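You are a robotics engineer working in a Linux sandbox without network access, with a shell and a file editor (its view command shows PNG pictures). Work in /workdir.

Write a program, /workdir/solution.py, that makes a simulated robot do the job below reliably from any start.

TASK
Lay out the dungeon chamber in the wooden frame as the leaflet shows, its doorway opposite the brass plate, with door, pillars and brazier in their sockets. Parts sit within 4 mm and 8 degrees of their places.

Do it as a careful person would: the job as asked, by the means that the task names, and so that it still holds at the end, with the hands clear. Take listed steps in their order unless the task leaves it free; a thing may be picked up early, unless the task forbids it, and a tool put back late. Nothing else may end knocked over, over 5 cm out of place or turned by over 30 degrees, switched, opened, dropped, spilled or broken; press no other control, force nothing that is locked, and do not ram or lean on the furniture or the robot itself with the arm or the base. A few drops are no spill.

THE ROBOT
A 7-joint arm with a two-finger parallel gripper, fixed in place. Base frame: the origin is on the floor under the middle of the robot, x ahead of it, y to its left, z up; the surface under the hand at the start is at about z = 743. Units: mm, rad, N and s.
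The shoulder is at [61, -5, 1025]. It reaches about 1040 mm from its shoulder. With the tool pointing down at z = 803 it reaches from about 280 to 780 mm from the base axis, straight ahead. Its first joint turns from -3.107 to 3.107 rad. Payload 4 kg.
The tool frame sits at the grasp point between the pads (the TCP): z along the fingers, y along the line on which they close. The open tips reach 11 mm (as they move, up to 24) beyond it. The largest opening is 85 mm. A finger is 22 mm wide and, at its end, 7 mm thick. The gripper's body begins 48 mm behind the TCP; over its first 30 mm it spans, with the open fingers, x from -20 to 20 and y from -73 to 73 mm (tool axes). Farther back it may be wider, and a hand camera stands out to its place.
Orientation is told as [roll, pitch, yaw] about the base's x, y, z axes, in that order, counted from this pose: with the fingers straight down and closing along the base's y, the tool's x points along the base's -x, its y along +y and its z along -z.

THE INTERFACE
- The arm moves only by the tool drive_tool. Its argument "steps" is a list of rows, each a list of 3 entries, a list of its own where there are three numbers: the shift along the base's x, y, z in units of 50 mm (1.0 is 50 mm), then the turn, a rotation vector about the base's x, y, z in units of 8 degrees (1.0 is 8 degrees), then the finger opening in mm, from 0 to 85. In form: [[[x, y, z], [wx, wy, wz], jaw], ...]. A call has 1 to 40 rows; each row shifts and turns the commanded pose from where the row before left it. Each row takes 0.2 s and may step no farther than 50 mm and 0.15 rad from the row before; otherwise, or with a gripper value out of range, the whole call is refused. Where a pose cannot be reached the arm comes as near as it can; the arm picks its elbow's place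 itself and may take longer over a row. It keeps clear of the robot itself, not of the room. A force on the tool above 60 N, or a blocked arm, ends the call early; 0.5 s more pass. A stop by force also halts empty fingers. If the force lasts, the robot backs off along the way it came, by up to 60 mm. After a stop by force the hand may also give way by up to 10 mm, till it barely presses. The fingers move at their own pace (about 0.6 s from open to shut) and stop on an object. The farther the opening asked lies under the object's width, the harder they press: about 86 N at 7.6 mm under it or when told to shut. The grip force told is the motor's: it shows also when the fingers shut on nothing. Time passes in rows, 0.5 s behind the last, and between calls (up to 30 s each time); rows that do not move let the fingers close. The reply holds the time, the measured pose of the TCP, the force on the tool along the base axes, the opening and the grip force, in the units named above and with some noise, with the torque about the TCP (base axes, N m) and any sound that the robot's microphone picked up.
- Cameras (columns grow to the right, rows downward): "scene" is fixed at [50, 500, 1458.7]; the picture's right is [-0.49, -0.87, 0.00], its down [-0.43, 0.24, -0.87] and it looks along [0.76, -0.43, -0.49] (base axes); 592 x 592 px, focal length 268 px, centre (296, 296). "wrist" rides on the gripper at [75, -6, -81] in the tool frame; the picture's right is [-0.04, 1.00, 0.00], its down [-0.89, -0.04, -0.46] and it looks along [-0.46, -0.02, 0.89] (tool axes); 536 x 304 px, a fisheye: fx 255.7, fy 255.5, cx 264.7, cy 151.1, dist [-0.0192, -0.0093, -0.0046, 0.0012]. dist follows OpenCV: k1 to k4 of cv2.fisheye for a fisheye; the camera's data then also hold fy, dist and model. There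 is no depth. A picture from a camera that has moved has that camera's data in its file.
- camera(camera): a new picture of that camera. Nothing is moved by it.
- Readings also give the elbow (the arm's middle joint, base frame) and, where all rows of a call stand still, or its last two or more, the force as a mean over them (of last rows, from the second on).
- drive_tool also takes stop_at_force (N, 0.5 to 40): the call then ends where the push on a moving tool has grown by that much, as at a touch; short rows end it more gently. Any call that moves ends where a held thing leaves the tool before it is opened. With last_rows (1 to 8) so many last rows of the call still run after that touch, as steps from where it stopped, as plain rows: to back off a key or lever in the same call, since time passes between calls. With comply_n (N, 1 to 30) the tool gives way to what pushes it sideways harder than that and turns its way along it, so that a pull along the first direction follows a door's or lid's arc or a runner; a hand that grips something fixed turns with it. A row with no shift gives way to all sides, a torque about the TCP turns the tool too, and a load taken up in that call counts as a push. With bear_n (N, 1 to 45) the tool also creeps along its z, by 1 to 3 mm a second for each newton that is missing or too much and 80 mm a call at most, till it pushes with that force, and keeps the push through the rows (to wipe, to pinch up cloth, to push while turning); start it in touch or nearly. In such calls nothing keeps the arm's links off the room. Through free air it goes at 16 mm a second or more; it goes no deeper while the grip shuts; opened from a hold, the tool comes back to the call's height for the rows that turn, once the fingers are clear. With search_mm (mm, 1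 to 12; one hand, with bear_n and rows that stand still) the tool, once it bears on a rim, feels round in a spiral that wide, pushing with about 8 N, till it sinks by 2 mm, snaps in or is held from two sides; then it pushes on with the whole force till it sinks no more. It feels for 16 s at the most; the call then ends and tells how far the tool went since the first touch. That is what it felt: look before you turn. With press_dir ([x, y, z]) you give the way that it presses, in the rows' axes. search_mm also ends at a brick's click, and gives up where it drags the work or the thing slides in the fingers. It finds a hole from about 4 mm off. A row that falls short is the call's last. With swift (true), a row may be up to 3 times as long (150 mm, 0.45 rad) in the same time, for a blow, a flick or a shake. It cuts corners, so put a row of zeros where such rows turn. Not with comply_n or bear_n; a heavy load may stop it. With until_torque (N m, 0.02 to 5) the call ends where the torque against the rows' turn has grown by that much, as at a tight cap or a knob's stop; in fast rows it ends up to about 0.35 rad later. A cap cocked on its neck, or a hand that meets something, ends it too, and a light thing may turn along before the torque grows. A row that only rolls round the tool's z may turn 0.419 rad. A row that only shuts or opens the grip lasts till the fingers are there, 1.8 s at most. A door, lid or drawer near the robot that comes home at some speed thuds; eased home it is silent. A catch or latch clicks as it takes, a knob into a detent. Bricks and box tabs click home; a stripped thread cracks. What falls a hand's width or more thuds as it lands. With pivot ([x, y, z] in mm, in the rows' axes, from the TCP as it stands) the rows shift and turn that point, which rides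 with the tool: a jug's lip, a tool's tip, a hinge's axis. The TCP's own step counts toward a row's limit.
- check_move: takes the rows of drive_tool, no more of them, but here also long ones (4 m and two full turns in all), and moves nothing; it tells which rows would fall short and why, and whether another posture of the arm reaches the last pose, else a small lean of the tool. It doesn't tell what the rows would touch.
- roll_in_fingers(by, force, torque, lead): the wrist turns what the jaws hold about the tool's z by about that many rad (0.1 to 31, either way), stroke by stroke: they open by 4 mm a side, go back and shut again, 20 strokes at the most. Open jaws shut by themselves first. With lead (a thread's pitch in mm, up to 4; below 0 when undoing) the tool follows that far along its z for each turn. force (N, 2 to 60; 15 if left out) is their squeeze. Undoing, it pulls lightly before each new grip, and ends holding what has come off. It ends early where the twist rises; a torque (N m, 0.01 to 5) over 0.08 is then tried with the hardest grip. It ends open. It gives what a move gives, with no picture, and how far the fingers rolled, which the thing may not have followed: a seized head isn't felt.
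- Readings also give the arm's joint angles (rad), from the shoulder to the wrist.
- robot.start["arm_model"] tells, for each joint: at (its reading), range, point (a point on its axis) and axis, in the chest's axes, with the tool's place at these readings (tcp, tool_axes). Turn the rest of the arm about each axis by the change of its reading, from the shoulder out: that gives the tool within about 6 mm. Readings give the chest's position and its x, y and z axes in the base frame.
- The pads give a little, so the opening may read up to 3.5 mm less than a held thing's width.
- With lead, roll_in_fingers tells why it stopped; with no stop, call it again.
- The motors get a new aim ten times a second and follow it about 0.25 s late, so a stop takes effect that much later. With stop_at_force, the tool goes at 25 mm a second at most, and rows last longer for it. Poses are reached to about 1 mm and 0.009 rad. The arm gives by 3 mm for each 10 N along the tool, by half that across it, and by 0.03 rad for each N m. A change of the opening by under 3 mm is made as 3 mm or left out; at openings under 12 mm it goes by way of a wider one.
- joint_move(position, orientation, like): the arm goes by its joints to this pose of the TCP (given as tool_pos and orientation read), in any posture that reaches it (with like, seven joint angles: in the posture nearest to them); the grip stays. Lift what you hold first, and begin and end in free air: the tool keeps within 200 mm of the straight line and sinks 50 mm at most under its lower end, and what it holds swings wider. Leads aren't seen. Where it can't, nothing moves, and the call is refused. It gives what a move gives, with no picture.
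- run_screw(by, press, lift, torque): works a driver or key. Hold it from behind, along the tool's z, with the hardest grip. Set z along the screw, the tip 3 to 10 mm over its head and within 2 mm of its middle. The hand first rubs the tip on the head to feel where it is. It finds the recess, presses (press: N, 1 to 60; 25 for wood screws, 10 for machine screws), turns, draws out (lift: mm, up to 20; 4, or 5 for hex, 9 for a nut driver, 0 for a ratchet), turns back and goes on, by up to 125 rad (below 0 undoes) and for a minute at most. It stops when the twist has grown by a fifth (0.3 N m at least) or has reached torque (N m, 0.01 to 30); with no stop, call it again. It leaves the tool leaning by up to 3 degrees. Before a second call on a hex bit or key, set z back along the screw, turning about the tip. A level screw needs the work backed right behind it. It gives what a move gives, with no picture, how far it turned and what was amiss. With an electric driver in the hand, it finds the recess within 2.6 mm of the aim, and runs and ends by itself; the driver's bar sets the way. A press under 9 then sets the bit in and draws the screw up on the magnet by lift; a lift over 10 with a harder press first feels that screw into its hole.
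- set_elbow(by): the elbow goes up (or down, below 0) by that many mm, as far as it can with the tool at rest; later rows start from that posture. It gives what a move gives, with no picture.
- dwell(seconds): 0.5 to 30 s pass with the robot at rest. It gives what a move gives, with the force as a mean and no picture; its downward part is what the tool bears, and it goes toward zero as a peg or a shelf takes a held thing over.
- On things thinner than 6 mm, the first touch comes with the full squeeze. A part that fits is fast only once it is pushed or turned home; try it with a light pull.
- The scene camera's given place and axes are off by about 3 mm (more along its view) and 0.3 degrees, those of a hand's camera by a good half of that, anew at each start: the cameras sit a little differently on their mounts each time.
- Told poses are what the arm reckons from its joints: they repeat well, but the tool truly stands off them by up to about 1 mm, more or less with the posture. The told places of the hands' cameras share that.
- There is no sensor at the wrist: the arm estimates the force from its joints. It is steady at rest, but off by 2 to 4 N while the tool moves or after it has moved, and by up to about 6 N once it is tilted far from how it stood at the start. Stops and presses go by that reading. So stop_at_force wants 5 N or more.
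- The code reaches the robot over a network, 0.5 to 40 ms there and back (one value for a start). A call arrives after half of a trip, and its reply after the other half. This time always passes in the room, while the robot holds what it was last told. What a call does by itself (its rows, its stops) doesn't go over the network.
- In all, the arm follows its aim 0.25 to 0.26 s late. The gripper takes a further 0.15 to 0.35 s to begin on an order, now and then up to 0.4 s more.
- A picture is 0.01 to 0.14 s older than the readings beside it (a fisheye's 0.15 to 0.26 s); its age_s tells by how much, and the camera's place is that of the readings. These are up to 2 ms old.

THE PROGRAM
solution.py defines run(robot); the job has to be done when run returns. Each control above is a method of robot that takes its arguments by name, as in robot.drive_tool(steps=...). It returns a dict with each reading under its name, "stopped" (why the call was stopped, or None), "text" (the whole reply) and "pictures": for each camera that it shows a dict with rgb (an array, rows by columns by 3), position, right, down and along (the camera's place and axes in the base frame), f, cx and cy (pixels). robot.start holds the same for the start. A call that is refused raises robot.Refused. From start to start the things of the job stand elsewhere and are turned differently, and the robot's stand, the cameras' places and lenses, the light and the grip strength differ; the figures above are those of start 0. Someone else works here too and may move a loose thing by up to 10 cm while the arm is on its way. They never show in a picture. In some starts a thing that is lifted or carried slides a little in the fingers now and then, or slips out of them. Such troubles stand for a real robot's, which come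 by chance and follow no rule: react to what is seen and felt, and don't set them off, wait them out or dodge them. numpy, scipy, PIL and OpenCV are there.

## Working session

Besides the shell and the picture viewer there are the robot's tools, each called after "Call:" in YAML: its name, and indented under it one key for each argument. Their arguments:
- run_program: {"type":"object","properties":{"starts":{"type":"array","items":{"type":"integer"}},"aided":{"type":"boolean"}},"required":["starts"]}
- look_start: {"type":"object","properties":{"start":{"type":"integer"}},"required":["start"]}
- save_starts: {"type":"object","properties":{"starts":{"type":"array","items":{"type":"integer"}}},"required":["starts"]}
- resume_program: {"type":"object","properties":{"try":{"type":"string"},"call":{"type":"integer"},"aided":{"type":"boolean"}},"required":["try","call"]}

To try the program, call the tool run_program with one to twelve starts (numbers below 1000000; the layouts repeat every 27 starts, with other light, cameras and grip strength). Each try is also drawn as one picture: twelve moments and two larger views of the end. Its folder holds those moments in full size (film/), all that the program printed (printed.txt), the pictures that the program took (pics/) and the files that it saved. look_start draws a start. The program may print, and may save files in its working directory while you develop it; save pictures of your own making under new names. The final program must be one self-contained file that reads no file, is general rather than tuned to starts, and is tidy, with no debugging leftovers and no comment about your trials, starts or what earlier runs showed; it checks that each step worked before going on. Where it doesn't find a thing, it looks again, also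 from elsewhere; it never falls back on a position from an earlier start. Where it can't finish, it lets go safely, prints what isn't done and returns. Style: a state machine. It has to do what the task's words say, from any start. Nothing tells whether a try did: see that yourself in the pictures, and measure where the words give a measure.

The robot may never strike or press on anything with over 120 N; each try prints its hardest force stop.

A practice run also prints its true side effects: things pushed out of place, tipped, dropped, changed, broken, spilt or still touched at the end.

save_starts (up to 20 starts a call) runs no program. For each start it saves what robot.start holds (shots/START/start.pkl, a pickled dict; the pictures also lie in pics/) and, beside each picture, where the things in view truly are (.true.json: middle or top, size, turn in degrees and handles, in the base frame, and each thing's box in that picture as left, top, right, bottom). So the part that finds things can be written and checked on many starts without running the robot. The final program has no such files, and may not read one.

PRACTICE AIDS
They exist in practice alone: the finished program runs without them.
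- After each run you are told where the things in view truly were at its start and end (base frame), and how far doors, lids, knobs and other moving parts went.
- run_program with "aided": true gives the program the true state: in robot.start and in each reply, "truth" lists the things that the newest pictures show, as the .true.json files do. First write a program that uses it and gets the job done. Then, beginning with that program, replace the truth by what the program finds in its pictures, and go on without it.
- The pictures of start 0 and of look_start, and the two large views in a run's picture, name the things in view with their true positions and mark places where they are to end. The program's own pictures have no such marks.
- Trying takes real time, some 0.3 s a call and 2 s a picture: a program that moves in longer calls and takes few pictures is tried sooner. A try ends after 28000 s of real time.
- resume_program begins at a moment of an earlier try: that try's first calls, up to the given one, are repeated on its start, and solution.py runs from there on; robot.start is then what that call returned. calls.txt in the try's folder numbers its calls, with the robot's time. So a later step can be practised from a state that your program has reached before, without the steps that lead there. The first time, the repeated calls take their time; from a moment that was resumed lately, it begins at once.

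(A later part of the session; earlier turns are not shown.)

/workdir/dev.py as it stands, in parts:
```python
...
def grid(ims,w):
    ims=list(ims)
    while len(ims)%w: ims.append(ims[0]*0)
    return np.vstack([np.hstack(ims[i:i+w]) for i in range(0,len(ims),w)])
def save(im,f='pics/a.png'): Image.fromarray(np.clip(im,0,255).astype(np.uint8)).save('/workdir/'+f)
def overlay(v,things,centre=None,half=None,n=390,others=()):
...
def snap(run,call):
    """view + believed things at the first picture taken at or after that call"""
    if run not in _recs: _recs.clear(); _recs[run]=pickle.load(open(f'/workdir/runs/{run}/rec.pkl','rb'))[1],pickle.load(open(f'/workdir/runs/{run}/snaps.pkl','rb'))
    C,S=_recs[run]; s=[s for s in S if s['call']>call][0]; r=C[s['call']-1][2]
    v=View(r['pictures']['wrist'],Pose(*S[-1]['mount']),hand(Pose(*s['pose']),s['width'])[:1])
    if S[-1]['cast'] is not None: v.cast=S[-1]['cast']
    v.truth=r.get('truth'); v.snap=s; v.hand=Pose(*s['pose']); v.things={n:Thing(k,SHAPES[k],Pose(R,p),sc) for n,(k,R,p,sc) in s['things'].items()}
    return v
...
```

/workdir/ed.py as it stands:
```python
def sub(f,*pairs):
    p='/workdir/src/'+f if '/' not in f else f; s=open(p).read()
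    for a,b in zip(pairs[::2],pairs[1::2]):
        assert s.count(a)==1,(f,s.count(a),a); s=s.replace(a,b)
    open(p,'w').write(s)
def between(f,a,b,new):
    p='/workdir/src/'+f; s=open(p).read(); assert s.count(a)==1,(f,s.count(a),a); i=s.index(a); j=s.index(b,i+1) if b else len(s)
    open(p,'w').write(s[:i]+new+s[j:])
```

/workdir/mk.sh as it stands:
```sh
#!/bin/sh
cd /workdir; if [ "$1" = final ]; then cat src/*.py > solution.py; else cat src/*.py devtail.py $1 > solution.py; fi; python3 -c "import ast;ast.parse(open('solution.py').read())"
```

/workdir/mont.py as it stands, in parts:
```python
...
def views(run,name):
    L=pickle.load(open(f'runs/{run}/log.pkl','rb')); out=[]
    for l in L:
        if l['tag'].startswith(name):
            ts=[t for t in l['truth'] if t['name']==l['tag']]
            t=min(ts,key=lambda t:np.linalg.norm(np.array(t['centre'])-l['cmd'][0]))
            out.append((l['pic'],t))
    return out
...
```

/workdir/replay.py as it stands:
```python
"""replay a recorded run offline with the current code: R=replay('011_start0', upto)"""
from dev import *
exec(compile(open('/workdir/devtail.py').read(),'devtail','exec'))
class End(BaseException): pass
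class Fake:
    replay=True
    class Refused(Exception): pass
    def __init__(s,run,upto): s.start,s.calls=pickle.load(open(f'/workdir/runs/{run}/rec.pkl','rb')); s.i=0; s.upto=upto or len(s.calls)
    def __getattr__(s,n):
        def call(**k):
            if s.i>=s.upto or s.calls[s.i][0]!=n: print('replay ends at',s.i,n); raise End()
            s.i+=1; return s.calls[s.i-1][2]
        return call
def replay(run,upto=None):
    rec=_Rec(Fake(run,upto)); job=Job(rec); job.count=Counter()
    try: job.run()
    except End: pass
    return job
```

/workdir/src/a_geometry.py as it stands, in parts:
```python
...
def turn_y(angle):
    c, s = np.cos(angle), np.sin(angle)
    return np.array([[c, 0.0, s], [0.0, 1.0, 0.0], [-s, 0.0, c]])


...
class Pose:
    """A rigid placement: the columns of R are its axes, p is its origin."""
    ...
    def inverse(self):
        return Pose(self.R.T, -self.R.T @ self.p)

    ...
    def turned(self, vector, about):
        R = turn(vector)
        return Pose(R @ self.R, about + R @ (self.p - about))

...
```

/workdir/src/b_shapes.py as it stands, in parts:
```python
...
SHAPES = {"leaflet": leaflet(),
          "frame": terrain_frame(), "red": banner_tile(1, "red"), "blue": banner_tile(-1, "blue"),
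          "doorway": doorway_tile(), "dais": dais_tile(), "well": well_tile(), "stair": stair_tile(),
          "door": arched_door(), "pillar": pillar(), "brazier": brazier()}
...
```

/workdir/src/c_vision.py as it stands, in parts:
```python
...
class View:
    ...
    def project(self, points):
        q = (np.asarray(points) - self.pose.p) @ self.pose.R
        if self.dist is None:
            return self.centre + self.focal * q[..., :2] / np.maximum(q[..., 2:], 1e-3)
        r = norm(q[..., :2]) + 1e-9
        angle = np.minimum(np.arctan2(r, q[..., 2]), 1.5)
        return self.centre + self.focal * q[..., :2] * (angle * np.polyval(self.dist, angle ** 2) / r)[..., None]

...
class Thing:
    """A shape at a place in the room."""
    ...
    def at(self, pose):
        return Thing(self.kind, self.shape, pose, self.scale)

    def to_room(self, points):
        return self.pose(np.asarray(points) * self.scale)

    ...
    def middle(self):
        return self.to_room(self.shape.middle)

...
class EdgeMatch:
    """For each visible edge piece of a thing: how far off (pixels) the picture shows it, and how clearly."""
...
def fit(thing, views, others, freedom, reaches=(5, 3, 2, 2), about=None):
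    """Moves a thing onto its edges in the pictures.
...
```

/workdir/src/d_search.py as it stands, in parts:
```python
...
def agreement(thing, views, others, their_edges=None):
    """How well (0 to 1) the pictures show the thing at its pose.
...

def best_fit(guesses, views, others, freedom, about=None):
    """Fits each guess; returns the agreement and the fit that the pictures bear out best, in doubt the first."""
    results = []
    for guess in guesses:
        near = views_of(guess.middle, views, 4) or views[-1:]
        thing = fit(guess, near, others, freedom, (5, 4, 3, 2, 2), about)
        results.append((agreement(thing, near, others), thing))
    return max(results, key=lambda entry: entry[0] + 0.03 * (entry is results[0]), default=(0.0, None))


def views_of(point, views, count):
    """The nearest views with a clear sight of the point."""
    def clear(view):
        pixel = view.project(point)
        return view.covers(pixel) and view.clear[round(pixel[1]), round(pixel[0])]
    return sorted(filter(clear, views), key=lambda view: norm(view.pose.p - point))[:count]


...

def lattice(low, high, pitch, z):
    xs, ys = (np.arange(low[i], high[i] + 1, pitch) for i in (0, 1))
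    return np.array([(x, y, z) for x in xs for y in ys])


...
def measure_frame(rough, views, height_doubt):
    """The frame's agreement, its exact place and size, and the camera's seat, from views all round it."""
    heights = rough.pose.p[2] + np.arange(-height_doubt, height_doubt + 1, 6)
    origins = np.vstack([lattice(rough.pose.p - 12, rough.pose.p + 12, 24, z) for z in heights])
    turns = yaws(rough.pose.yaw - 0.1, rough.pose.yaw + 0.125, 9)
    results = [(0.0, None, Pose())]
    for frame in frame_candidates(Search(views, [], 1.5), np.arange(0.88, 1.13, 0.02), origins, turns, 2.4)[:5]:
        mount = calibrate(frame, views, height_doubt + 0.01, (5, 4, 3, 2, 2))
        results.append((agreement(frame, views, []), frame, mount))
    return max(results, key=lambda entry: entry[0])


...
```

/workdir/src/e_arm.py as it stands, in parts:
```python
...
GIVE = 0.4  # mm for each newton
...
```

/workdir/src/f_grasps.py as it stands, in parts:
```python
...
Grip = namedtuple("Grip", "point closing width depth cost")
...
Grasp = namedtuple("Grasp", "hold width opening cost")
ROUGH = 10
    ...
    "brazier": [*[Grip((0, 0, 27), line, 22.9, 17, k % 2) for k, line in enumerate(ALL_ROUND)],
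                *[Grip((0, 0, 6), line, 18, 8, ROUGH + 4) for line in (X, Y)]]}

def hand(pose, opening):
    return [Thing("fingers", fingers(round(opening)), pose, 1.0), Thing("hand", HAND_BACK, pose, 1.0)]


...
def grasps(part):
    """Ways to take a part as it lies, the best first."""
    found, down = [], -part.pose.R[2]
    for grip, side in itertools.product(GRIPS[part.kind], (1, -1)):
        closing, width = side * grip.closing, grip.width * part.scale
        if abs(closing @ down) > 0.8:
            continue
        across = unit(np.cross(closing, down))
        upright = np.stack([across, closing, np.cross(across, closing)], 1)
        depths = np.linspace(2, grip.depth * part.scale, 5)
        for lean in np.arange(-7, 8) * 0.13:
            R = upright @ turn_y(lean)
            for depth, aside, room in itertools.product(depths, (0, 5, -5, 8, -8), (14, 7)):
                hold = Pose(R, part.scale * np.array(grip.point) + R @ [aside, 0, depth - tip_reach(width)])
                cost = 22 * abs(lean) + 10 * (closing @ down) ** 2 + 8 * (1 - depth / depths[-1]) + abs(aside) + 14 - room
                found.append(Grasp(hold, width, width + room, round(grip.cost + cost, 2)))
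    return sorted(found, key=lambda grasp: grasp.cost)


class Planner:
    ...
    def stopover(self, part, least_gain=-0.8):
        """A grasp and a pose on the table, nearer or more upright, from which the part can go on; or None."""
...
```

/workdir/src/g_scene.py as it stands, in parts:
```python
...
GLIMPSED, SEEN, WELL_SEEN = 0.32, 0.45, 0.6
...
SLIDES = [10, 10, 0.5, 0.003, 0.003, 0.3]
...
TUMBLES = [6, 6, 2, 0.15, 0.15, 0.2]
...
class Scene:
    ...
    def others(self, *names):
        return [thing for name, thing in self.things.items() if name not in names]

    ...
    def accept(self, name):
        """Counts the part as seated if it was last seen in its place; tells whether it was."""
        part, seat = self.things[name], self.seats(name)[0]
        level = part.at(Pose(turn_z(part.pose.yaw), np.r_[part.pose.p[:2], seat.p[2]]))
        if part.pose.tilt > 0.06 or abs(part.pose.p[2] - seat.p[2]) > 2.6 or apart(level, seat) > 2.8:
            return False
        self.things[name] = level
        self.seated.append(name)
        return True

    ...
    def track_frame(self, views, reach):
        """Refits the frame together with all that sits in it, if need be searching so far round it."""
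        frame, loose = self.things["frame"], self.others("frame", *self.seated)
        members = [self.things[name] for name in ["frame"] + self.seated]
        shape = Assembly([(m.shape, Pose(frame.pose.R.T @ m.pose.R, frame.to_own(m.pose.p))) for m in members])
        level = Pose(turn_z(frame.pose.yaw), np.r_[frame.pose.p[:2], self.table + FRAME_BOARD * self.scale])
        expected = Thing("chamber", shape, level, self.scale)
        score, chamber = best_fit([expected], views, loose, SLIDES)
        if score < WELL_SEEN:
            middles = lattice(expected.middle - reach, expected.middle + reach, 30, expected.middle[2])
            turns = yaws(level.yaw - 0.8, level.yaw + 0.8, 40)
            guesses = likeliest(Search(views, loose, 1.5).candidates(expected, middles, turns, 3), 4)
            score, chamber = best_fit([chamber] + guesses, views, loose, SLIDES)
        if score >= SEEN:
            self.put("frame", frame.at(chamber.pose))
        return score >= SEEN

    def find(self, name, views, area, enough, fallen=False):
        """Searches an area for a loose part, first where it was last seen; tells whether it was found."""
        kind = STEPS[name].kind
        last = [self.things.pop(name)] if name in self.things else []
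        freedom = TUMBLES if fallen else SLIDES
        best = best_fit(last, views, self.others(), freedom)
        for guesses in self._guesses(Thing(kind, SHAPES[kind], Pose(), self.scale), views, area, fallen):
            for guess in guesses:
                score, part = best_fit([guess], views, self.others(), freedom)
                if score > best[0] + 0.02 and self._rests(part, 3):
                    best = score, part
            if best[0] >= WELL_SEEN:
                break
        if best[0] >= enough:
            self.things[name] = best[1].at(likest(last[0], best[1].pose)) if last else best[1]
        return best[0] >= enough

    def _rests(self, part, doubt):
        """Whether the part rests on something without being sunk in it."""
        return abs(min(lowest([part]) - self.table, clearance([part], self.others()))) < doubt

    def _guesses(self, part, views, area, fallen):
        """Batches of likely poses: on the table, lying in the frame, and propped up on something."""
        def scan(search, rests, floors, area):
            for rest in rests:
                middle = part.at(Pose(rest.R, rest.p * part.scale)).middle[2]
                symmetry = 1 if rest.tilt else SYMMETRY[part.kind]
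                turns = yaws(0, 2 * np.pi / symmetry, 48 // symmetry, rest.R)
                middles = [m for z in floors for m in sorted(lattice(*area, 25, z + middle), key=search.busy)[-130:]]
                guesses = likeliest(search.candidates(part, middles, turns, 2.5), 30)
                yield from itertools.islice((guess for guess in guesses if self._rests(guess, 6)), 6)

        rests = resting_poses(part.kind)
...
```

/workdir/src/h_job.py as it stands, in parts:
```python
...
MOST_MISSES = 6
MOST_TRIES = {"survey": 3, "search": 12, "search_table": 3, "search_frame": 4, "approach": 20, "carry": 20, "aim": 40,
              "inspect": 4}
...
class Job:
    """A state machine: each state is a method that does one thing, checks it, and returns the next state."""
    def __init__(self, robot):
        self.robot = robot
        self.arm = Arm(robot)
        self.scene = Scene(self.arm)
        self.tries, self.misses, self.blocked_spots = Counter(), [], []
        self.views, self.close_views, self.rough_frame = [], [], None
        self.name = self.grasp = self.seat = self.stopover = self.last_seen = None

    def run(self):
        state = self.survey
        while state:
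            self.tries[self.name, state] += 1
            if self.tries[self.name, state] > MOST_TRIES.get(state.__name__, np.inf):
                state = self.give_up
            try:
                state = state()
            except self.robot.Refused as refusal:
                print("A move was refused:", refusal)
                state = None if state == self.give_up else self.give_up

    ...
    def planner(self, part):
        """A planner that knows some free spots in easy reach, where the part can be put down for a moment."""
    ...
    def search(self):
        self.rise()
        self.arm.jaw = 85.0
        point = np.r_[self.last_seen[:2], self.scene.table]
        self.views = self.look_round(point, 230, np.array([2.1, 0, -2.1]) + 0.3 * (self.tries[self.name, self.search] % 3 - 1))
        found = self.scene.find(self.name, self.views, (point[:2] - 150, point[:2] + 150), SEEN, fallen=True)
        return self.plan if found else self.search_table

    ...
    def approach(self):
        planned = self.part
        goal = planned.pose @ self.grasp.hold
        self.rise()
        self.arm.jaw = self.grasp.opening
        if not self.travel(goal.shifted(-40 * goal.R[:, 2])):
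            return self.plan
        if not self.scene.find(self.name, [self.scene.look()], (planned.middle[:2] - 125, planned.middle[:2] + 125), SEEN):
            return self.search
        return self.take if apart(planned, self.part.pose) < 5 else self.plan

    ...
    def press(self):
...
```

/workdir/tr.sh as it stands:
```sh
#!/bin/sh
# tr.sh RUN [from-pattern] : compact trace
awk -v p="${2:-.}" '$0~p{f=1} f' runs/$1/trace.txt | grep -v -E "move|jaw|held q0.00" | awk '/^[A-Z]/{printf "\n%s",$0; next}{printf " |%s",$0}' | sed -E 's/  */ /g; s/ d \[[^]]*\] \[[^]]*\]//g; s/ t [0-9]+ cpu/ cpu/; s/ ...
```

```bash
cd /workdir && cat > e1.py <<'E'
from ed import *
between('d_search.py','def best_fit(','def views_of','''def best_fit(guesses, views, others, freedom, about=None, their_edges=None):
    """Fits each guess; returns the agreement and the fit that the pictures bear out best, in doubt the first."""
    results = []
    for guess in guesses:
        near = views_of(guess.middle, views, 4) or views[-1:]
        thing = fit(guess, near, others, freedom, (5, 4, 3, 2, 2), about)
        results.append((agreement(thing, near, others, their_edges), thing))
    return max(results, key=lambda entry: entry[0] + 0.03 * (entry is results[0]), default=(0.0, None))


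''')
between('g_scene.py','        freedom = TUMBLES if fallen','        if best[0] >= enough','''        others, freedom = self.others(), TUMBLES if fallen else SLIDES
        their_edges = {view: [EdgeMatch(view, thing, self.others(key), 3) for key, thing in self.things.items()]
                       for view in views if fallen}
        best = best_fit(last, views, others, freedom, None, their_edges)
        to_beat = best[0] + 0.02
        for guesses in self._guesses(Thing(kind, SHAPES[kind], Pose(), self.scale), views, area, fallen):
            for guess in guesses:
                score, part = best_fit([guess], views, others, freedom, None, their_edges)
                if score > to_beat and self._rests(part, 3):
                    best, to_beat = (score, part), score
            if best[0] >= WELL_SEEN:
                break
''')
sub('g_scene.py','''                yield from itertools.islice((guess for guess in guesses if self._rests(guess, 6)), 6)
''','''                for guess in itertools.islice((guess for guess in guesses if self._rests(guess, 6)), 6):
                    yield guess
                    if part.kind == "pillar" and rest.tilt > 1:  # its two ends look much alike
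                        yield guess.at(guess.pose.turned(np.pi * guess.pose.R[:, 0], guess.middle))
''')
sub('h_job.py','''        found = self.scene.find(self.name, self.views, (point[:2] - 150, point[:2] + 150), SEEN, fallen=True)
''','''        enough = GLIMPSED if self.previous == self.search_table else SEEN
        found = self.scene.find(self.name, self.views, square(point, 150), enough, fallen=True)
''','''(planned.middle[:2] - 125, planned.middle[:2] + 125), SEEN)''','square(planned.middle, 125), GLIMPSED)',
'                state = state()\n','                state, self.previous = state(), state\n',
'self.last_seen = None','self.last_seen = self.previous = None','"search_table": 3','"search_table": 6')
sub('d_search.py','def lattice(','''def square(middle, reach):
    return middle[:2] - reach, middle[:2] + reach


def lattice(''','lattice(rough.pose.p - 12, rough.pose.p + 12, 24, z)','lattice(*square(rough.pose.p, 12), 24, z)')
sub('g_scene.py','lattice(expected.middle - reach, expected.middle + reach, 30','lattice(*square(expected.middle, reach), 30')
E
python3 e1.py; python3 mkres.py 018_start3 door "{'door':[('seat',(0,-30,0),(0.1,0.0,0))],'left pillar':[('seat',(0,0,0),(0.0,0.1,0))],'right pillar':[('here',(0,0,0),(0.2,0.1,0))],'brazier':[('seat',(0,-25,0),(0.2,0,0))]}"
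```

```text
resume 018_start3 at call 147
```

Call:
resume_program:
  try: "018_start3"
  call: 147
  aided: true

```text
start 3: the program ran to its end; ended at 765 s after 232 calls; force stops 0; side effects: none; picture: runs/020_start3/film.png
truly, at the start (base frame, mm): terrain frame middle [625.0, 39.0, 751.0], turned -105.0 degrees; red banner tile middle [507.0, 208.0, 764.0], turned -174.0 degrees; blue banner tile middle [586.0, -222.0, 764.0], turned -84.0 degrees; doorway tile middle [715.0, -273.0, 764.0], turned -84.0 degrees; dais tile middle [614.0, 295.0, 754.0], turned 2.0 degrees; well tile middle [557.0, -323.0, 764.0], turned 19.0 degrees; stair tile middle [794.0, 201.0, 764.0], turned 17.0 degrees; arched door middle [824.0, 277.0, 770.0], turned -127.0 degrees; stone pillar middle [660.0, -334.0, 769.0], turned -90.0 degrees; stone pillar middle [629.0, -391.0, 769.0], turned -91.0 degrees; brazier middle [673.0, 192.0, 764.0], turned -119.0 degrees
truly, at the end (base frame, mm): terrain frame middle [625.0, 39.0, 751.0], turned -105.0 degrees; red banner tile middle [670.0, 105.0, 776.0], turned -105.0 degrees; blue banner tile middle [630.0, -40.0, 776.0], turned -106.0 degrees; doorway tile middle [673.0, 25.0, 776.0], turned -105.0 degrees; dais tile middle [626.0, 39.0, 766.0], turned 75.0 degrees; well tile middle [591.0, 101.0, 776.0], turned -106.0 degrees; stair tile middle [564.0, 5.0, 776.0], turned -105.0 degrees; arched door middle [687.0, 21.0, 786.0], turned -106.0 degrees; stone pillar middle [655.0, 96.0, 785.0], turned 164.0 degrees; stone pillar middle [621.0, -24.0, 785.0], turned -105.0 degrees; brazier middle [626.0, 39.0, 796.0], turned 75.0 degrees; leaflet middle [935.0, -121.0, 879.0], turned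 -90.0 degrees
The chamber is laid out.
{'approach': 14, 'lost': 4, 'search': 5} cpu 89
```

```bash
cd /workdir && ./tr.sh 020_start3 . 400 | grep -E "^(SEARCH|PLAN|PRESS|INSPECT|APPROACH)" | sed -E 's/hold \[[^]]*\]//; s/ q \[[^]]*\]//' | cut -c1-130; awk '/^INSPECT/{f=1} f' runs/020_start3/trace.txt | sed -E 's/  */ /g' | cut -c1-100;  python3 mkres.py 018_start10 door "{'door':[('seat',(0,0,0),(0.0,0.1,0))],'left pillar':[('seat',(25,-20,0),(0.2,0.1,0))],'right pillar':[('seat',(-10,-5,0),(0.2,-0.2,0))],'brazier':[('here',(0,0,0),(0.3,0.2,0)),('seat',(25,10,0),(0.3,0.2,0))]}"
```

```text
PLAN [door] call 1 cpu 1 | cost 8.6 width 9.6  stopover None tilt 0
APPROACH [door] call 1 cpu 1 | see door True q0.80 err [ 0.1 -0.5 -0.2] yaw -0.4 tilt 0/0
SEARCH [door] call 11 cpu 1 | see door True q0.47 err [ 0.3 -0.2 0.7] yaw -0.4 tilt 1/0
PLAN [door] call 17 cpu 30 | cost 0.0 width 9.6  stopover None tilt 1
APPROACH [door] call 17 cpu 30 | see door True q0.70 err [0.1 0.2 0.7] yaw 0.0 tilt 1/0
PRESS [door] call 29 cpu 31 | offset [-0.2 0. 0.5] F [-2.9 -0.8 3.7]
PLAN [left pillar] call 34 cpu 32 | cost 0.0 width 17.5  stopover None tilt 0
APPROACH [left pillar] call 34 cpu 32 | see left pillar True q0.58 err [ 0.3 -0.4 -0.2] yaw -0.3 tilt 0/0
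SEARCH [left pillar] call 43 cpu 32 | see left pillar True q0.63 err [ 0.6 -0.2 -0.9] yaw -26.7 tilt 90/90
PLAN [left pillar] call 49 cpu 34 | cost 5.4 width 17.5  stopover [ 573.5 -255.3 749.9] tilt 90
APPROACH [left pillar] call 49 cpu 36 | see left pillar True q0.63 err [ 0.3 -0.5 -1. ] yaw -26.2 tilt 90/90
PLAN [left pillar] call 64 cpu 37 | cost 26.4 width 17.5  stopover [ 580. -260. 741.] tilt 90
APPROACH [left pillar] call 64 cpu 37 | see left pillar True q0.72 err [ 1.3 0.7 -0. ] yaw -10.1 tilt 90/90
SEARCH [left pillar] call 70 cpu 38 | see left pillar True q0.63 err [ 0.6 -0.1 0.4] yaw -1.8 tilt 90/90
PLAN [left pillar] call 77 cpu 40 | cost 29.3 width 17.5  stopover [ 580. -260. 741.] tilt 90
APPROACH [left pillar] call 77 cpu 40 | see left pillar True q0.68 err [ 0.5 -1. 0.3] yaw -2.9 tilt 90/90
PLAN [left pillar] call 92 cpu 41 | cost 0.0 width 17.5  stopover None tilt 0
APPROACH [left pillar] call 92 cpu 41 | see left pillar True q0.64 err [ 0.3 -1.1 -0.2] yaw 0.3 tilt 0/0
PRESS [left pillar] call 105 cpu 42 | offset [-0.3 0.8 -0.2] F [-2.1 -0.7 4.7]
PLAN [right pillar] call 110 cpu 42 | cost 0.0 width 17.5  stopover None tilt 0
APPROACH [right pillar] call 110 cpu 42 | see right pillar True q0.67 err [ 0.5 0.3 -0.4] yaw 1.0 tilt 0/0
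SEARCH [right pillar] call 120 cpu 43 | see right pillar True q0.56 err [-0.5 -0.5 0.2] yaw 25.4 tilt 90/90
PLAN [right pillar] call 126 cpu 45 | cost 26.4 width 17.5  stopover [ 580. -260. 741.] tilt 90
APPROACH [right pillar] call 126 cpu 45 | see right pillar True q0.70 err [-0.5 0.1 0.2] yaw 25.2 tilt 90/90
PLAN [right pillar] call 141 cpu 46 | cost 0.0 width 17.5  stopover None tilt 0
APPROACH [right pillar] call 141 cpu 46 | see right pillar True q0.65 err [-0.7 -0.2 -0.4] yaw 1.2 tilt 0/0
PRESS [right pillar] call 154 cpu 48 | offset [-0.9 -0.2 -0.4] F [-2.5 0.2 4.3]
PLAN [brazier] call 159 cpu 48 | cost 0.0 width 22.6  stopover None tilt 0
APPROACH [brazier] call 159 cpu 48 | see brazier True q0.62 err [-0.5 1. -0.8] yaw 1.6 tilt 0/0
SEARCH [brazier] call 169 cpu 48 | see brazier True q0.50 err [0.5 0.4 0.3] yaw 0.2 tilt 83/84
PLAN [brazier] call 175 cpu 72 | cost 33.3 width 17.8  stopover [447. 61.4 749.7] tilt 83
APPROACH [brazier] call 175 cpu 82 | see brazier True q0.65 err [ 0.5 -0.2 0.3] yaw 0.5 tilt 83/84
PLAN [brazier] call 190 cpu 83 | cost 24.2 width 22.6  stopover [440. 60. 741.] tilt 84
APPROACH [brazier] call 190 cpu 84 | see brazier True q0.69 err [ 0.1 -0.5 0.2] yaw 0.6 tilt 84/84
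PLAN [brazier] call 206 cpu 85 | cost 0.0 width 22.6  stopover None tilt 0
APPROACH [brazier] call 206 cpu 85 | see brazier True q0.62 err [ 0.4 -0.4 -0.9] yaw -0.7 tilt 0/0
PRESS [brazier] call 219 cpu 86 | offset [-0. 0.1 -0.5] F [-1.5 -0.6 4.3]
INSPECT [None] call 224 cpu 86 | see frame True q0.64 err [-0.1 0.2 -0. ] yaw -0.7 tilt 0/0 | see red banner tile True q0.75 err [
INSPECT [None] call 224 t 749 cpu 86
 see frame True q0.64 d [-0. 0.3 -0.3] [0.1 0.1 0. ] err [-0.1 0.2 -0. ] yaw -0.7 tilt 0/0
 see red banner tile True q0.75 d [-0.1 0.4 0.3] [-0.5 -0.1 0. ] err [-0.4 -0.7 -0.9] yaw -0.6 tilt 
 see blue banner tile True q0.75 d [-0. 0.2 -0.3] [-0. -0.8 0. ] err [-0.6 0.6 -0.1] yaw 0.6 tilt 1/
 see doorway tile True q0.83 d [-0.1 -0. -0.1] [ 0. -0.4 -0.1] err [ 0.1 0.2 -0.6] yaw -0.6 tilt 0/0
 see dais tile True q0.77 d [-0.4 0.3 0.1] [-0.2 -0.4 0.2] err [ 0. -0.2 -0.4] yaw -0.6 tilt 0/0
 see well tile True q0.80 d [0. 0.2 0.3] [-0.3 -0.6 -0.1] err [-0.3 -0.5 -0.8] yaw 0.3 tilt 0/0
 see stair tile True q0.80 d [ 0.2 -0.7 0.3] [ 0.1 -0.3 -0.5] err [ 0.2 0.3 -0.7] yaw 0.1 tilt 0/0
 see door True q0.77 d [ 0.2 -0.8 -0.1] [0.5 0.5 0.6] err [-0.5 0.3 0. ] yaw 0.5 tilt 0/0
 see left pillar True q0.68 d [-0.7 -0.8 -0.5] [ 0.8 -0.2 -0.4] err [-0.5 -0.3 -0.3] yaw 0.1 tilt 0/
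 see right pillar True q0.71 d [-0.9 -0.8 -0. ] [-0.3 0.9 0.1] err [-0.2 0.2 -0.1] yaw -0.6 tilt 0/0
 see brazier True q0.53 d [-0. 0.1 0.2] [-1.2 2.3 1.5] err [ 0.3 -0.2 -0.5] yaw -4.1 tilt 2/0
FINISH [None] call 231 t 762 cpu 89
resume 018_start10 at call 172
```

```bash
cd /workdir && grep -A4 -E "^TAKE.*call 6[0-9] " runs/020_start3/trace.txt | cut -c1-150; cat > t1.py <<'E'
from dev import *
ims=[]
for R,c in (('020_start3',67),('014_start7',206)):
    v=snap(R,c); im=v.rgb.copy(); P=v.things['left pillar' if '020' in R else 'right pillar']
    for p in v.project(P.to_room(P.shape.points)): cv2.circle(im,tuple(p.astype(int)),0,(255,0,0),-1)
    print(v.hand.R[:,2],v.hand.R[:,0],v.pose.p[2]-v.snap['table'],v.hand.inverse()(P.middle)); ims.append(im)
save(grid(ims,2))
E
python3 t1.py
```

```text
TAKE [left pillar] call 67 t 424 cpu 38
     move 6.0 True  off [-0.4  0.2 -0.2] F [-0.9 -1.2 -1.7]
     see left pillar False q0.28 d [0. 0. 0.] [0. 0. 0.] err [ 1.3  0.7 -0. ] yaw -10.1 tilt 90/90
SEARCH [left pillar] call 70 t 431 cpu 38
     see left pillar True q0.63 d [-0.9 -0.4 -0.3] [-0.1 -0.1  0.1] err [ 0.6 -0.1  0.4] yaw -1.8 tilt 90/90
[ 0.29081344  0.52801521 -0.79788939] [-0.38028638 -0.70144133 -0.60279543] 49.61270793305164 [-13.58377538  -0.33951944  36.11563205]
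[ 0.59086709 -0.12049537 -0.79771984] [-0.77577891  0.18656031 -0.60279543] 46.66982554019103 [-11.92516068   0.23361809  36.57379344]
```

View /workdir/pics/a.png

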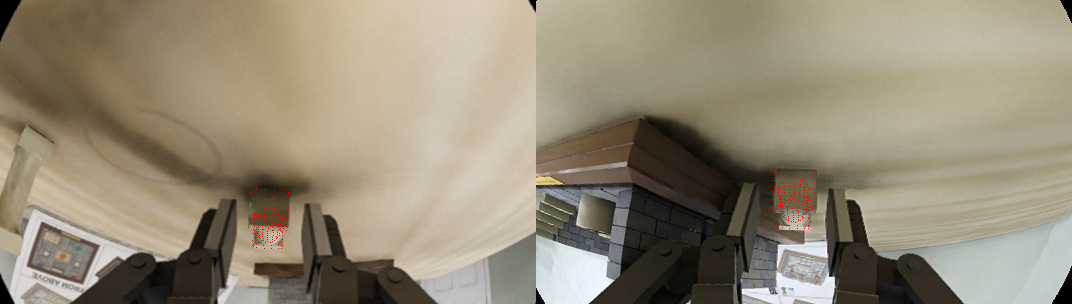

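Call:
resume_program:
  try: "018_start10"
  call: 172
  aided: true

```text
start 10: the program ran to its end; ended at 1567 s after 443 calls; force stops 0; side effects: none; picture: runs/021_start10/film.png
truly, at the start (base frame, mm): terrain frame middle [618.0, 85.0, 752.0], turned -88.0 degrees; red banner tile middle [735.0, 255.0, 766.0], turned -94.0 degrees; blue banner tile middle [578.0, 301.0, 766.0], turned 137.0 degrees; doorway tile middle [524.0, -203.0, 766.0], turned 16.0 degrees; dais tile middle [487.0, 431.0, 755.0], turned 10.0 degrees; well tile middle [579.0, -118.0, 766.0], turned -2.0 degrees; stair tile middle [713.0, -164.0, 766.0], turned -86.0 degrees; arched door middle [769.0, 368.0, 772.0], turned -58.0 degrees; stone pillar middle [641.0, -171.0, 771.0], turned -94.0 degrees; stone pillar middle [693.0, 316.0, 771.0], turned -47.0 degrees; brazier middle [669.0, -362.0, 766.0], turned -104.0 degrees
truly, at the end (base frame, mm): terrain frame middle [618.0, 85.0, 752.0], turned -88.0 degrees; red banner tile middle [642.0, 166.0, 778.0], turned -88.0 degrees; blue banner tile middle [648.0, 6.0, 778.0], turned -88.0 degrees; doorway tile middle [671.0, 86.0, 778.0], turned -88.0 degrees; dais tile middle [617.0, 86.0, 768.0], turned 92.0 degrees; well tile middle [562.0, 137.0, 778.0], turned -88.0 degrees; stair tile middle [566.0, 31.0, 778.0], turned -88.0 degrees; arched door middle [686.0, 86.0, 789.0], turned -88.0 degrees; stone pillar middle [630.0, 152.0, 788.0], turned -88.0 degrees; stone pillar middle [634.0, 18.0, 788.0], turned -178.0 degrees; brazier middle [627.0, 40.0, 776.0], turned -95.0 degrees; leaflet middle [952.0, 63.0, 882.0], turned -84.0 degrees
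Not done: brazier
{'approach': 17, 'lost': 5, 'search': 15, 'miss': 6, 'put_aside': 1, 'search_table': 5} cpu 580
```

```bash
cd /workdir && ./tr.sh 021_start10 . 400 | grep -E "^(SEARCH|PLAN|PRESS|INSPECT|PUT|LOST)" | sed -E 's/hold \[[^]]*\]//; s/ q \[[^]]*\]//; s/ F \[.*//; s/see [a-z ]*//' | cut -c1-120
```

```text
PLAN [door] call 1 cpu 1 | cost 20.7 width 46.6  stopover [560. 300. 741.2] tilt 0
PLAN [door] call 17 cpu 2 | cost 0.0 width 10.3  stopover None tilt 0
LOST [door] call 28 cpu 2
SEARCH [door] call 28 cpu 2 | True q0.46 err [-1.2 -0.7 0.3] yaw -69.9 tilt 90/90
PLAN [door] call 34 cpu 26 | cost 30.0 width 61.7  stopover [578.2 274.2 764.5] tilt 90
PLAN [door] call 49 cpu 31 | cost 16.1 width 10.3  stopover [560. 300. 741.2] tilt 90
PLAN [door] call 66 cpu 32 | cost 0.0 width 10.3  stopover None tilt 0
PRESS [door] call 79 cpu 33 | offset [ 0.2 0.7 15.5]
PRESS [door] call 83 cpu 33 | offset [-0. -2.6 14.5]
PRESS [door] call 87 cpu 33 | offset [-3.1 0.1 21.2]
PRESS [door] call 91 cpu 33 | offset [ 3. -0. 20.5]
PRESS [door] call 95 cpu 33 | offset [-1. 1.5 19.3]
PRESS [door] call 99 cpu 33 | offset [ 2.4 -1.1 14.7]
PUT_ASIDE [door] call 101 cpu 33
PLAN [door] call 111 cpu 33 | cost 0.0 width 10.3  stopover None tilt 0
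PRESS [door] call 124 cpu 38 | offset [-0.3 0.8 -1. ]
PLAN [left pillar] call 129 cpu 38 | cost 0.0 width 18.8  stopover None tilt 0
LOST [left pillar] call 139 cpu 38
SEARCH [left pillar] call 139 cpu 38 | True q0.56 err [-0.4 -1.1 0.8] yaw 13.6 tilt 90/90
PLAN [left pillar] call 145 cpu 61 | cost 23.0 width 59.4  stopover [535.1 317.1 750.8] tilt 90
PLAN [left pillar] call 160 cpu 69 | cost 21.5 width 18.8  stopover [540. 320. 741.2] tilt 90
PLAN [left pillar] call 177 cpu 71 | cost 0.0 width 18.8  stopover None tilt 0
PRESS [left pillar] call 190 cpu 73 | offset [0.1 0.6 0.2]
PLAN [right pillar] call 195 cpu 73 | cost 0.0 width 18.8  stopover None tilt 0
LOST [right pillar] call 205 cpu 74
SEARCH [right pillar] call 205 cpu 74 | True q0.60 err [-1.6 -0. 0.7] yaw 4.6 tilt 90/90
PLAN [right pillar] call 211 cpu 98 | cost 25.5 width 15.6  stopover [ 638.8 -116.3 750.8] tilt 90
PLAN [right pillar] call 226 cpu 103 | cost 26.5 width 18.8  stopover [ 620. -140. 741.2] tilt 90
PLAN [right pillar] call 242 cpu 105 | cost 0.0 width 18.8  stopover None tilt 0
PRESS [right pillar] call 255 cpu 106 | offset [-0.5 0.5 -0.8]
PLAN [brazier] call 260 cpu 107 | cost 0.0 width 24.3  stopover None tilt 0
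LOST [brazier] call 270 cpu 107
SEARCH [brazier] call 270 cpu 107 | True q0.65 err [-0.6 0. 0.3] yaw -0.9 tilt 86/84
PLAN [brazier] call 276 cpu 109 | cost 21.4 width 24.3  stopover [ 580. -260. 741.2] tilt 86
PLAN [brazier] call 292 cpu 110 | cost 0.0 width 24.3  stopover None tilt 0
LOST [brazier] call 302 cpu 111
SEARCH [brazier] call 302 cpu 111 | False q0.40 
SEARCH_TABLE [brazier] call 308 cpu 134 | True q0.37 err [-1. -0.8 -0.4] yaw -0.4 tilt 84/84
SEARCH [brazier] call 323 cpu 166 | True q0.42 err [-1. -0.4 0.2] yaw 0.2 tilt 84/84
PLAN [brazier] call 329 cpu 188 | cost 0.0 width 24.3  stopover None tilt 84
SEARCH [brazier] call 329 cpu 200 | False q0.43 
SEARCH_TABLE [brazier] call 335 cpu 222 | True q0.39 err [-0.7 -1.1 0. ] yaw -0.3 tilt 84/84
SEARCH [brazier] call 350 cpu 254 | True q0.40 err [-0.5 -0.7 0.3] yaw -0.2 tilt 84/84
PLAN [brazier] call 356 cpu 276 | cost 0.0 width 24.3  stopover None tilt 84
SEARCH [brazier] call 356 cpu 288 | False q0.39 
SEARCH_TABLE [brazier] call 362 cpu 309 | True q0.38 err [-0.9 -0.9 -0.3] yaw -0.3 tilt 84/84
SEARCH [brazier] call 377 cpu 341 | True q0.42 err [-0.7 -0.6 0.6] yaw -0.5 tilt 84/84
PLAN [brazier] call 383 cpu 362 | cost 0.0 width 24.3  stopover None tilt 84
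SEARCH [brazier] call 383 cpu 375 | False q0.43 
SEARCH_TABLE [brazier] call 389 cpu 396 | True q0.42 err [-0.6 -0.9 0.3] yaw 0.1 tilt 86/84
SEARCH [brazier] call 404 cpu 426 | True q0.46 err [-0.8 -0.8 0.1] yaw -0.5 tilt 85/84
PLAN [brazier] call 410 cpu 447 | cost 0.0 width 24.3  stopover None tilt 85
SEARCH [brazier] call 410 cpu 460 | True q0.45 err [-0.5 -1. 0.3] yaw 0.1 tilt 86/84
PLAN [brazier] call 416 cpu 483 | cost 0.0 width 24.3  stopover None tilt 86
SEARCH [brazier] call 416 cpu 494 | False q0.39 
SEARCH_TABLE [brazier] call 422 cpu 515 | True q0.38 err [-0.5 -0.8 0.9] yaw -1.0 tilt 85/84
SEARCH [brazier] call 437 cpu 547 | True q0.44 err [-0.5 -0.4 0.5] yaw -0.1 tilt 85/84
PLAN [brazier] call 443 cpu 568 | cost 0.0 width 24.3  stopover None tilt 85
```

```bash
cd /workdir && cat > t1.py <<'E'
from dev import *
ims=[]; R='021_start10'
P=snap(R,329).things['brazier']
for c in (329,331,333):
    v=snap(R,c); ims.append(overlay(v,[P],P.middle,80,380))
save(grid(ims,3))
E
python3 t1.py
```

```text
(no output)
```

View /workdir/pics/a.png

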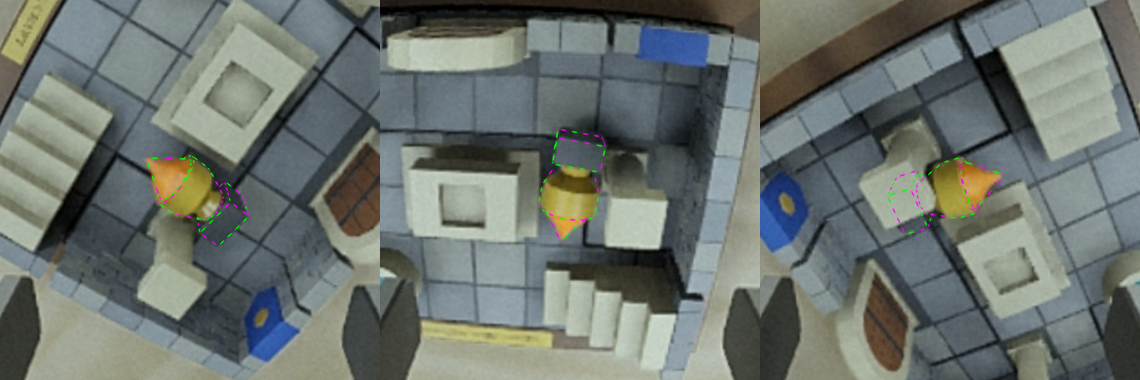

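```bash
cd /workdir && cat > e1.py <<'E'
from ed import *
sub('f_grasps.py','''8, ROUGH + 4) for line in (X, Y)]]}''','''8, ROUGH + 4) for line in (X, Y)], Grip((0, 0, 22.5), Z, 45, 8, ROUGH + 20)]}''',
'''            R = upright @ turn_y(lean)
''','''            R = upright @ turn_y(lean)
            camera_dip = max(0, R[:, 0] @ down - 0.45)
            tilt_cost = 22 * abs(lean) + 10 * (closing @ down) ** 2 + 80 * camera_dip
''','''                cost = 22 * abs(lean) + 10 * (closing @ down) ** 2 + 8 * (1 - depth / depths[-1]) + abs(aside) + 14 - room
                found.append(Grasp(hold, width, width + room, round(grip.cost + cost, 2)))''','''                cost = grip.cost + tilt_cost + 8 * (1 - depth / depths[-1]) + abs(aside) + 14 - room
                found.append(Grasp(hold, width, width + room, round(cost, 2)))''')
sub('g_scene.py','if part.pose.tilt > 0.06 or','if part.pose.tilt * part.radius > 3.5 or')
E
python3 e1.py; cat > t6.py <<'E'
from replay import *
def job_at(R,c,base):
    v=snap(R,c); f=Fake(base,None); j=Job(f); s=j.scene; s.things=dict(v.things); s.seated=list(v.snap['seated']); s.table=v.snap['table']; s.scale=v.snap['scale']; return j
if __name__=='__main__':
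    j=job_at('021_start10',329,'018_start10'); j.name='brazier'; t=time.time(); r=j.planner(j.part).stopover(j.part); print(r and (r[0][1:],r[0].hold.p,r[1].p),time.time()-t)
E
python3 t6.py; python3 mkres.py 018_start11 "red banner tile" "{'red banner tile':[('seat',(-15,10,0),(0.0,0.0,0.2))],'blue banner tile':[('here',(0,0,0),(0.5,0.5,0))],'doorway tile':[('seat',(-20,-20,0),(0.0,0,0.2))],'dais tile':[('seat',(20,15,0),(0.1,0.1,0.3))],'well tile':[('seat',(10,25,0),(0.1,0.1,0.3))],'stair tile':[('seat',(8,-8,0),(0.,0.,0.1))]}"
```

```text
((np.float64(47.70246749723896), np.float64(61.70246749723896), np.float64(30.1)), array([  0.1, -12.8,  23.9]), array([ 638.6, -124.3,  750.5])) 6.728161811828613
resume 018_start11 at call 30
```

Call:
resume_program:
  try: "018_start11"
  call: 30
  aided: true

```text
start 11: the program ran to its end; ended at 1065 s after 470 calls; force stops 0; side effects: none; picture: runs/022_start11/film.png
truly, at the start (base frame, mm): terrain frame middle [632.0, 52.0, 750.0], turned -127.0 degrees; red banner tile middle [755.0, 220.0, 763.0], turned -100.0 degrees; blue banner tile middle [738.0, -227.0, 763.0], turned -172.0 degrees; doorway tile middle [549.0, -161.0, 763.0], turned -179.0 degrees; dais tile middle [598.0, 359.0, 753.0], turned -14.0 degrees; well tile middle [562.0, 244.0, 763.0], turned -117.0 degrees; stair tile middle [529.0, -239.0, 763.0], turned -170.0 degrees; arched door middle [603.0, -279.0, 769.0], turned -132.0 degrees; stone pillar middle [703.0, 338.0, 768.0], turned -107.0 degrees; stone pillar middle [598.0, -399.0, 768.0], turned -140.0 degrees; brazier middle [626.0, 227.0, 763.0], turned -110.0 degrees
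truly, at the end (base frame, mm): terrain frame middle [632.0, 52.0, 750.0], turned -127.0 degrees; red banner tile middle [698.0, 97.0, 775.0], turned -127.0 degrees; blue banner tile middle [608.0, -23.0, 775.0], turned -127.0 degrees; doorway tile middle [672.0, 21.0, 775.0], turned -127.0 degrees; dais tile middle [633.0, 52.0, 765.0], turned 53.0 degrees; well tile middle [623.0, 121.0, 775.0], turned -127.0 degrees; stair tile middle [563.0, 42.0, 775.0], turned -127.0 degrees; arched door middle [683.0, 12.0, 785.0], turned -126.0 degrees; stone pillar middle [606.0, -7.0, 784.0], turned -127.0 degrees; stone pillar middle [680.0, 94.0, 784.0], turned -37.0 degrees; brazier middle [633.0, 52.0, 796.0], turned -127.0 degrees; leaflet middle [975.0, 97.0, 866.0], turned -100.0 degrees
The chamber is laid out.
{'approach': 27, 'lost': 8, 'search': 9, 'miss': 4} cpu 222
```

```bash
cd /workdir && cat > ts.sh <<'E'
#!/bin/sh
./tr.sh $1 "${2:-.}" 400 | grep -E "^(SEARCH|PLAN|PRESS|INSPECT|PUT|LOST|GIVE|Trace)" | sed -E 's/hold \[[^]]*\]//; s/ q \[[^]]*\]//; s/ F \[.*//; s/see [a-z ]*//; s/stopover None//; s/ banner//; s/ tile//' | cut -c1-120
E
chmod +x ts.sh; ./ts.sh 022_start11
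```

```text
PLAN [red] call 1 cpu 1 | cost 2.9 width 9.7   tilt 0
LOST [red] call 10 cpu 1
SEARCH [red] call 10 cpu 1 | True q0.60 err [-0.9 -0. 0.6] yaw -0.3 tilt 91/91
PLAN [red] call 16 cpu 9 | cost 13.1 width 10.5  stopover [462.6 395.5 765.2] tilt 91
PLAN [red] call 31 cpu 11 | cost 25.6 width 10.5  stopover [440. 400. 740.5] tilt 91
PLAN [red] call 47 cpu 12 | cost 0.0 width 9.7   tilt 0
LOST [red] call 55 cpu 13
SEARCH [red] call 55 cpu 13 | True q0.48 err [-2.3 -0. -3.7] yaw 9.3 tilt 87/79
PLAN [red] call 61 cpu 34 | cost 3.8 width 10.5  stopover [417. 401.9 765.2] tilt 87
SEARCH [red] call 65 cpu 36 | True q0.64 err [-0.4 0.1 -0. ] yaw -0.2 tilt 79/79
PLAN [red] call 72 cpu 42 | cost 3.8 width 10.5  stopover [417.7 406. 765.2] tilt 79
PLAN [red] call 87 cpu 44 | cost 25.6 width 10.5  stopover [440. 400. 740.5] tilt 91
PLAN [red] call 103 cpu 46 | cost 0.0 width 9.7   tilt 0
PRESS [red] call 116 cpu 48 | offset [ 1.5 -1.8 0.5]
PLAN [blue] call 123 cpu 48 | cost 0.0 width 9.7   tilt 0
LOST [blue] call 133 cpu 48
SEARCH [blue] call 133 cpu 48 | True q0.57 err [-0.7 0.3 -2. ] yaw 0.1 tilt 0/0
PLAN [blue] call 139 cpu 63 | cost 0.0 width 9.7   tilt 0
PRESS [blue] call 151 cpu 64 | offset [-2.7 -2.1 -0.1]
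PLAN [doorway] call 158 cpu 64 | cost 0.0 width 9.7   tilt 0
LOST [doorway] call 168 cpu 65
SEARCH [doorway] call 168 cpu 65 | True q0.65 err [ 0.7 -0.1 -0.8] yaw -0.2 tilt 6/6
PLAN [doorway] call 174 cpu 84 | cost 0.0 width 9.7   tilt 6
PRESS [doorway] call 186 cpu 86 | offset [-0.5 -1.8 -0.8]
PLAN [dais] call 193 cpu 86 | cost 0.0 width 29.5   tilt 0
LOST [dais] call 203 cpu 86
SEARCH [dais] call 203 cpu 86 | True q0.65 err [-0. 0.5 -0.7] yaw 0.1 tilt 8/8
PLAN [dais] call 209 cpu 97 | cost 0.1 width 29.5   tilt 8
PRESS [dais] call 221 cpu 98 | offset [ 0.3 -1.3 -1.1]
PLAN [well] call 228 cpu 98 | cost 0.0 width 9.7   tilt 0
LOST [well] call 238 cpu 99
SEARCH [well] call 238 cpu 99 | True q0.52 err [ 0.2 -0.2 0.3] yaw -0.2 tilt 163/163
PLAN [well] call 244 cpu 140 | cost 14.0 width 48.9  stopover [459.4 186.7 771.7] tilt 163
PLAN [well] call 259 cpu 150 | cost 34.0 width 48.9  stopover [458.1 202.8 790. ] tilt 163
PLAN [well] call 275 cpu 154 | cost 31.9 width 33.7  stopover [460. 200. 740.5] tilt 92
PLAN [well] call 291 cpu 156 | cost 0.0 width 9.7   tilt 0
PRESS [well] call 304 cpu 159 | offset [ 1.9 -0.6 -1. ]
PLAN [stair] call 311 cpu 159 | cost 0.0 width 31.7   tilt 0
LOST [stair] call 321 cpu 160
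SEARCH [stair] call 321 cpu 160 | True q0.58 err [-0.3 0.4 -0.6] yaw 0.3 tilt 10/10
PLAN [stair] call 327 cpu 199 | cost 2.1 width 31.7   tilt 10
PRESS [stair] call 339 cpu 201 | offset [-0.4 0.3 18.6]
PRESS [stair] call 343 cpu 201 | offset [1.4 0.4 0.3]
PLAN [door] call 348 cpu 201 | cost 0.0 width 9.6   tilt 0
LOST [door] call 356 cpu 201
SEARCH [door] call 356 cpu 201 | True q0.66 err [-0.4 1.3 -0.4] yaw 0.2 tilt 90/93
PLAN [door] call 362 cpu 204 | cost 45.0 width 43.6  stopover [ 540. -140. 740.5] tilt 90
PLAN [door] call 377 cpu 204 | cost 0.0 width 9.6   tilt 0
PRESS [door] call 391 cpu 208 | offset [-0. 0.2 14.4]
PRESS [door] call 395 cpu 208 | offset [ 0.2 -1.1 15.8]
PRESS [door] call 399 cpu 208 | offset [ 0.8 -0. 13.7]
PRESS [door] call 403 cpu 208 | offset [-1.4 -1.3 -1.5]
PLAN [left pillar] call 408 cpu 208 | cost 0.0 width 17.5   tilt 0
PRESS [left pillar] call 421 cpu 211 | offset [-1.1 0.1 0.7]
PLAN [right pillar] call 426 cpu 211 | cost 2.9 width 17.5   tilt 0
PRESS [right pillar] call 439 cpu 215 | offset [ 0. -0.2 0.4]
PLAN [brazier] call 444 cpu 215 | cost 0.0 width 22.7   tilt 0
PRESS [brazier] call 457 cpu 220 | offset [-0.4 0. -0.2]
INSPECT [None] call 462 cpu 220 | True q0.62 err [ 1.6 0.8 -0.5] yaw -0.0 tilt 0/0 | see red True q0.75 err [-0.5 -0.1 -
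```

```bash
cd /workdir && awk '/^PLAN \[door\] call 377/{f=1} /NEXT_STEP \[door/{f=0} f' runs/022_start11/trace.txt | sed -E 's/  */ /g' | cut -c1-130 | grep -v "^LOWER\|^PRESS" | head -48
```

```text
PLAN [door] call 377 t 908 cpu 204
 cost 0.0 width 9.6 hold [ 0. 0. 48.3] stopover None q [0.3 0.8 0. 1.6 0. 0.7 1.3] tilt 0
APPROACH [door] call 377 t 908 cpu 204
 see door True q0.71 d [ 0.3 0.3 -0. ] [-0. 0. 0.1] err [-0.1 -0.1 0.4] yaw 0.0 tilt 0/0
TAKE [door] call 381 t 917 cpu 205
 move 6.0 True off [-0.5 0.2 0.1] F [ 0.5 -0.7 1.8]
 see door True q0.75 d [1.4 0. 0. ] [ 0. 0. -0.5] err [0.7 1. 0.4] yaw 0.6 tilt 0/0
 jaw 2.6 -> 10.4 50.3
CARRY [door] call 384 t 922 cpu 205
AIM [door] call 386 t 926 cpu 205
 held q0.00/0.00 d [0. 0. 0.] [0. 0. 0.] err [ 0.9 1.4 -0.1] yaw -0.1 tilt 0/0
 see frame True q0.56 d [-0. -0.4 0.7] [ 0.2 -0. -0.5] err [ 2. 0.2 -0. ] yaw 0.2 tilt 0/0
 see doorway tile True q0.77 d [-1.1 0.5 -0. ] [-0. 0. 0.2] err [ 0.2 -0.1 -0.4] yaw 0.4 tilt 0/0
 move 6.0 True off [-0.5 -0.8 -0.1] F [-0.4 -0.2 -0.1]
AIM [door] call 388 t 932 cpu 207
 held q0.00/0.00 d [0. 0. 0.] [0. 0. 0.] err [ 0.9 1.9 -0.1] yaw -0.6 tilt 0/0
 see frame True q0.55 d [-0.2 1. -1.4] [-0.2 -0. 0.1] err [ 2.6 -0.6 1.4] yaw 0.1 tilt 0/0
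 see doorway tile True q0.67 d [-1.4 0.2 -0. ] [ 0. 0. -0.3] err [ 1.1 -1.2 1.2] yaw 0.5 tilt 0/0
 move 6.0 True off [ 0.2 -0.2 -0.5] F [0.2 0. 0.6]
 move 6.0 False stopped off [ 0.2 -0.2 15.2] F [ 0.7 -0.4 0.4]
 offset [0.1 0.3 3.2] F [ 0.7 -0.4 0.4] misses
 offset [-0. 0.2 14.4] F [ 0.6 -0.1 0.2] misses [-1. 1. 3.4]
 move 6.0 True off [0.5 0.3 0.5] F [0.4 0.3 0.6]
 move 6.0 False stopped off [ 0.5 0.2 15.4] F [0.7 0.6 2.3]
 offset [ 0.2 -0.3 3.4] F [0.7 0.6 2.3] misses [-1. 1. 3.4]
 offset [ 0.2 -1.1 15.8] F [ 1.1 -1.1 0.9] misses [0.1 0.1 3.4]
 move 6.0 True off [ 0.5 0.3 -0.2] F [1.9 1.7 0. ]
 move 6.0 False stopped off [ 0.7 0.2 15.4] F [1.9 0.3 1.2]
 offset [ 0.4 -0.6 3.4] F [1.9 0.3 1.2] misses [0.1 0.1 3.4]
 offset [ 0.8 -0. 13.7] F [ 1.6 1.7 -0.3] misses [ 0.4 -0.4 3.2]
 move 6.0 True off [-0.7 0.1 0.3] F [ 1.3 -0.2 -0.2]
 move 6.0 False stopped off [ 0.7 0.5 10.5] F [ 0.2 -0.3 1.2]
 offset [-1.8 -1.4 -1.5] F [ 0.2 -0.3 1.2] misses [ 0.4 -0.4 3.2]
 offset [-1.4 -1.3 -1.5] F [0.7 1.1 4. ] misses [ 0.4 -0.4 3.2]
LET_GO [door] call 405 t 958 cpu 208
CHECK [door] call 407 t 961 cpu 208
 see door True q0.84 d [-0.6 -0. 0.3] [-0.4 0.1 0.3] err [0.5 1.2 1.3] yaw -0.8 tilt 0/0
```

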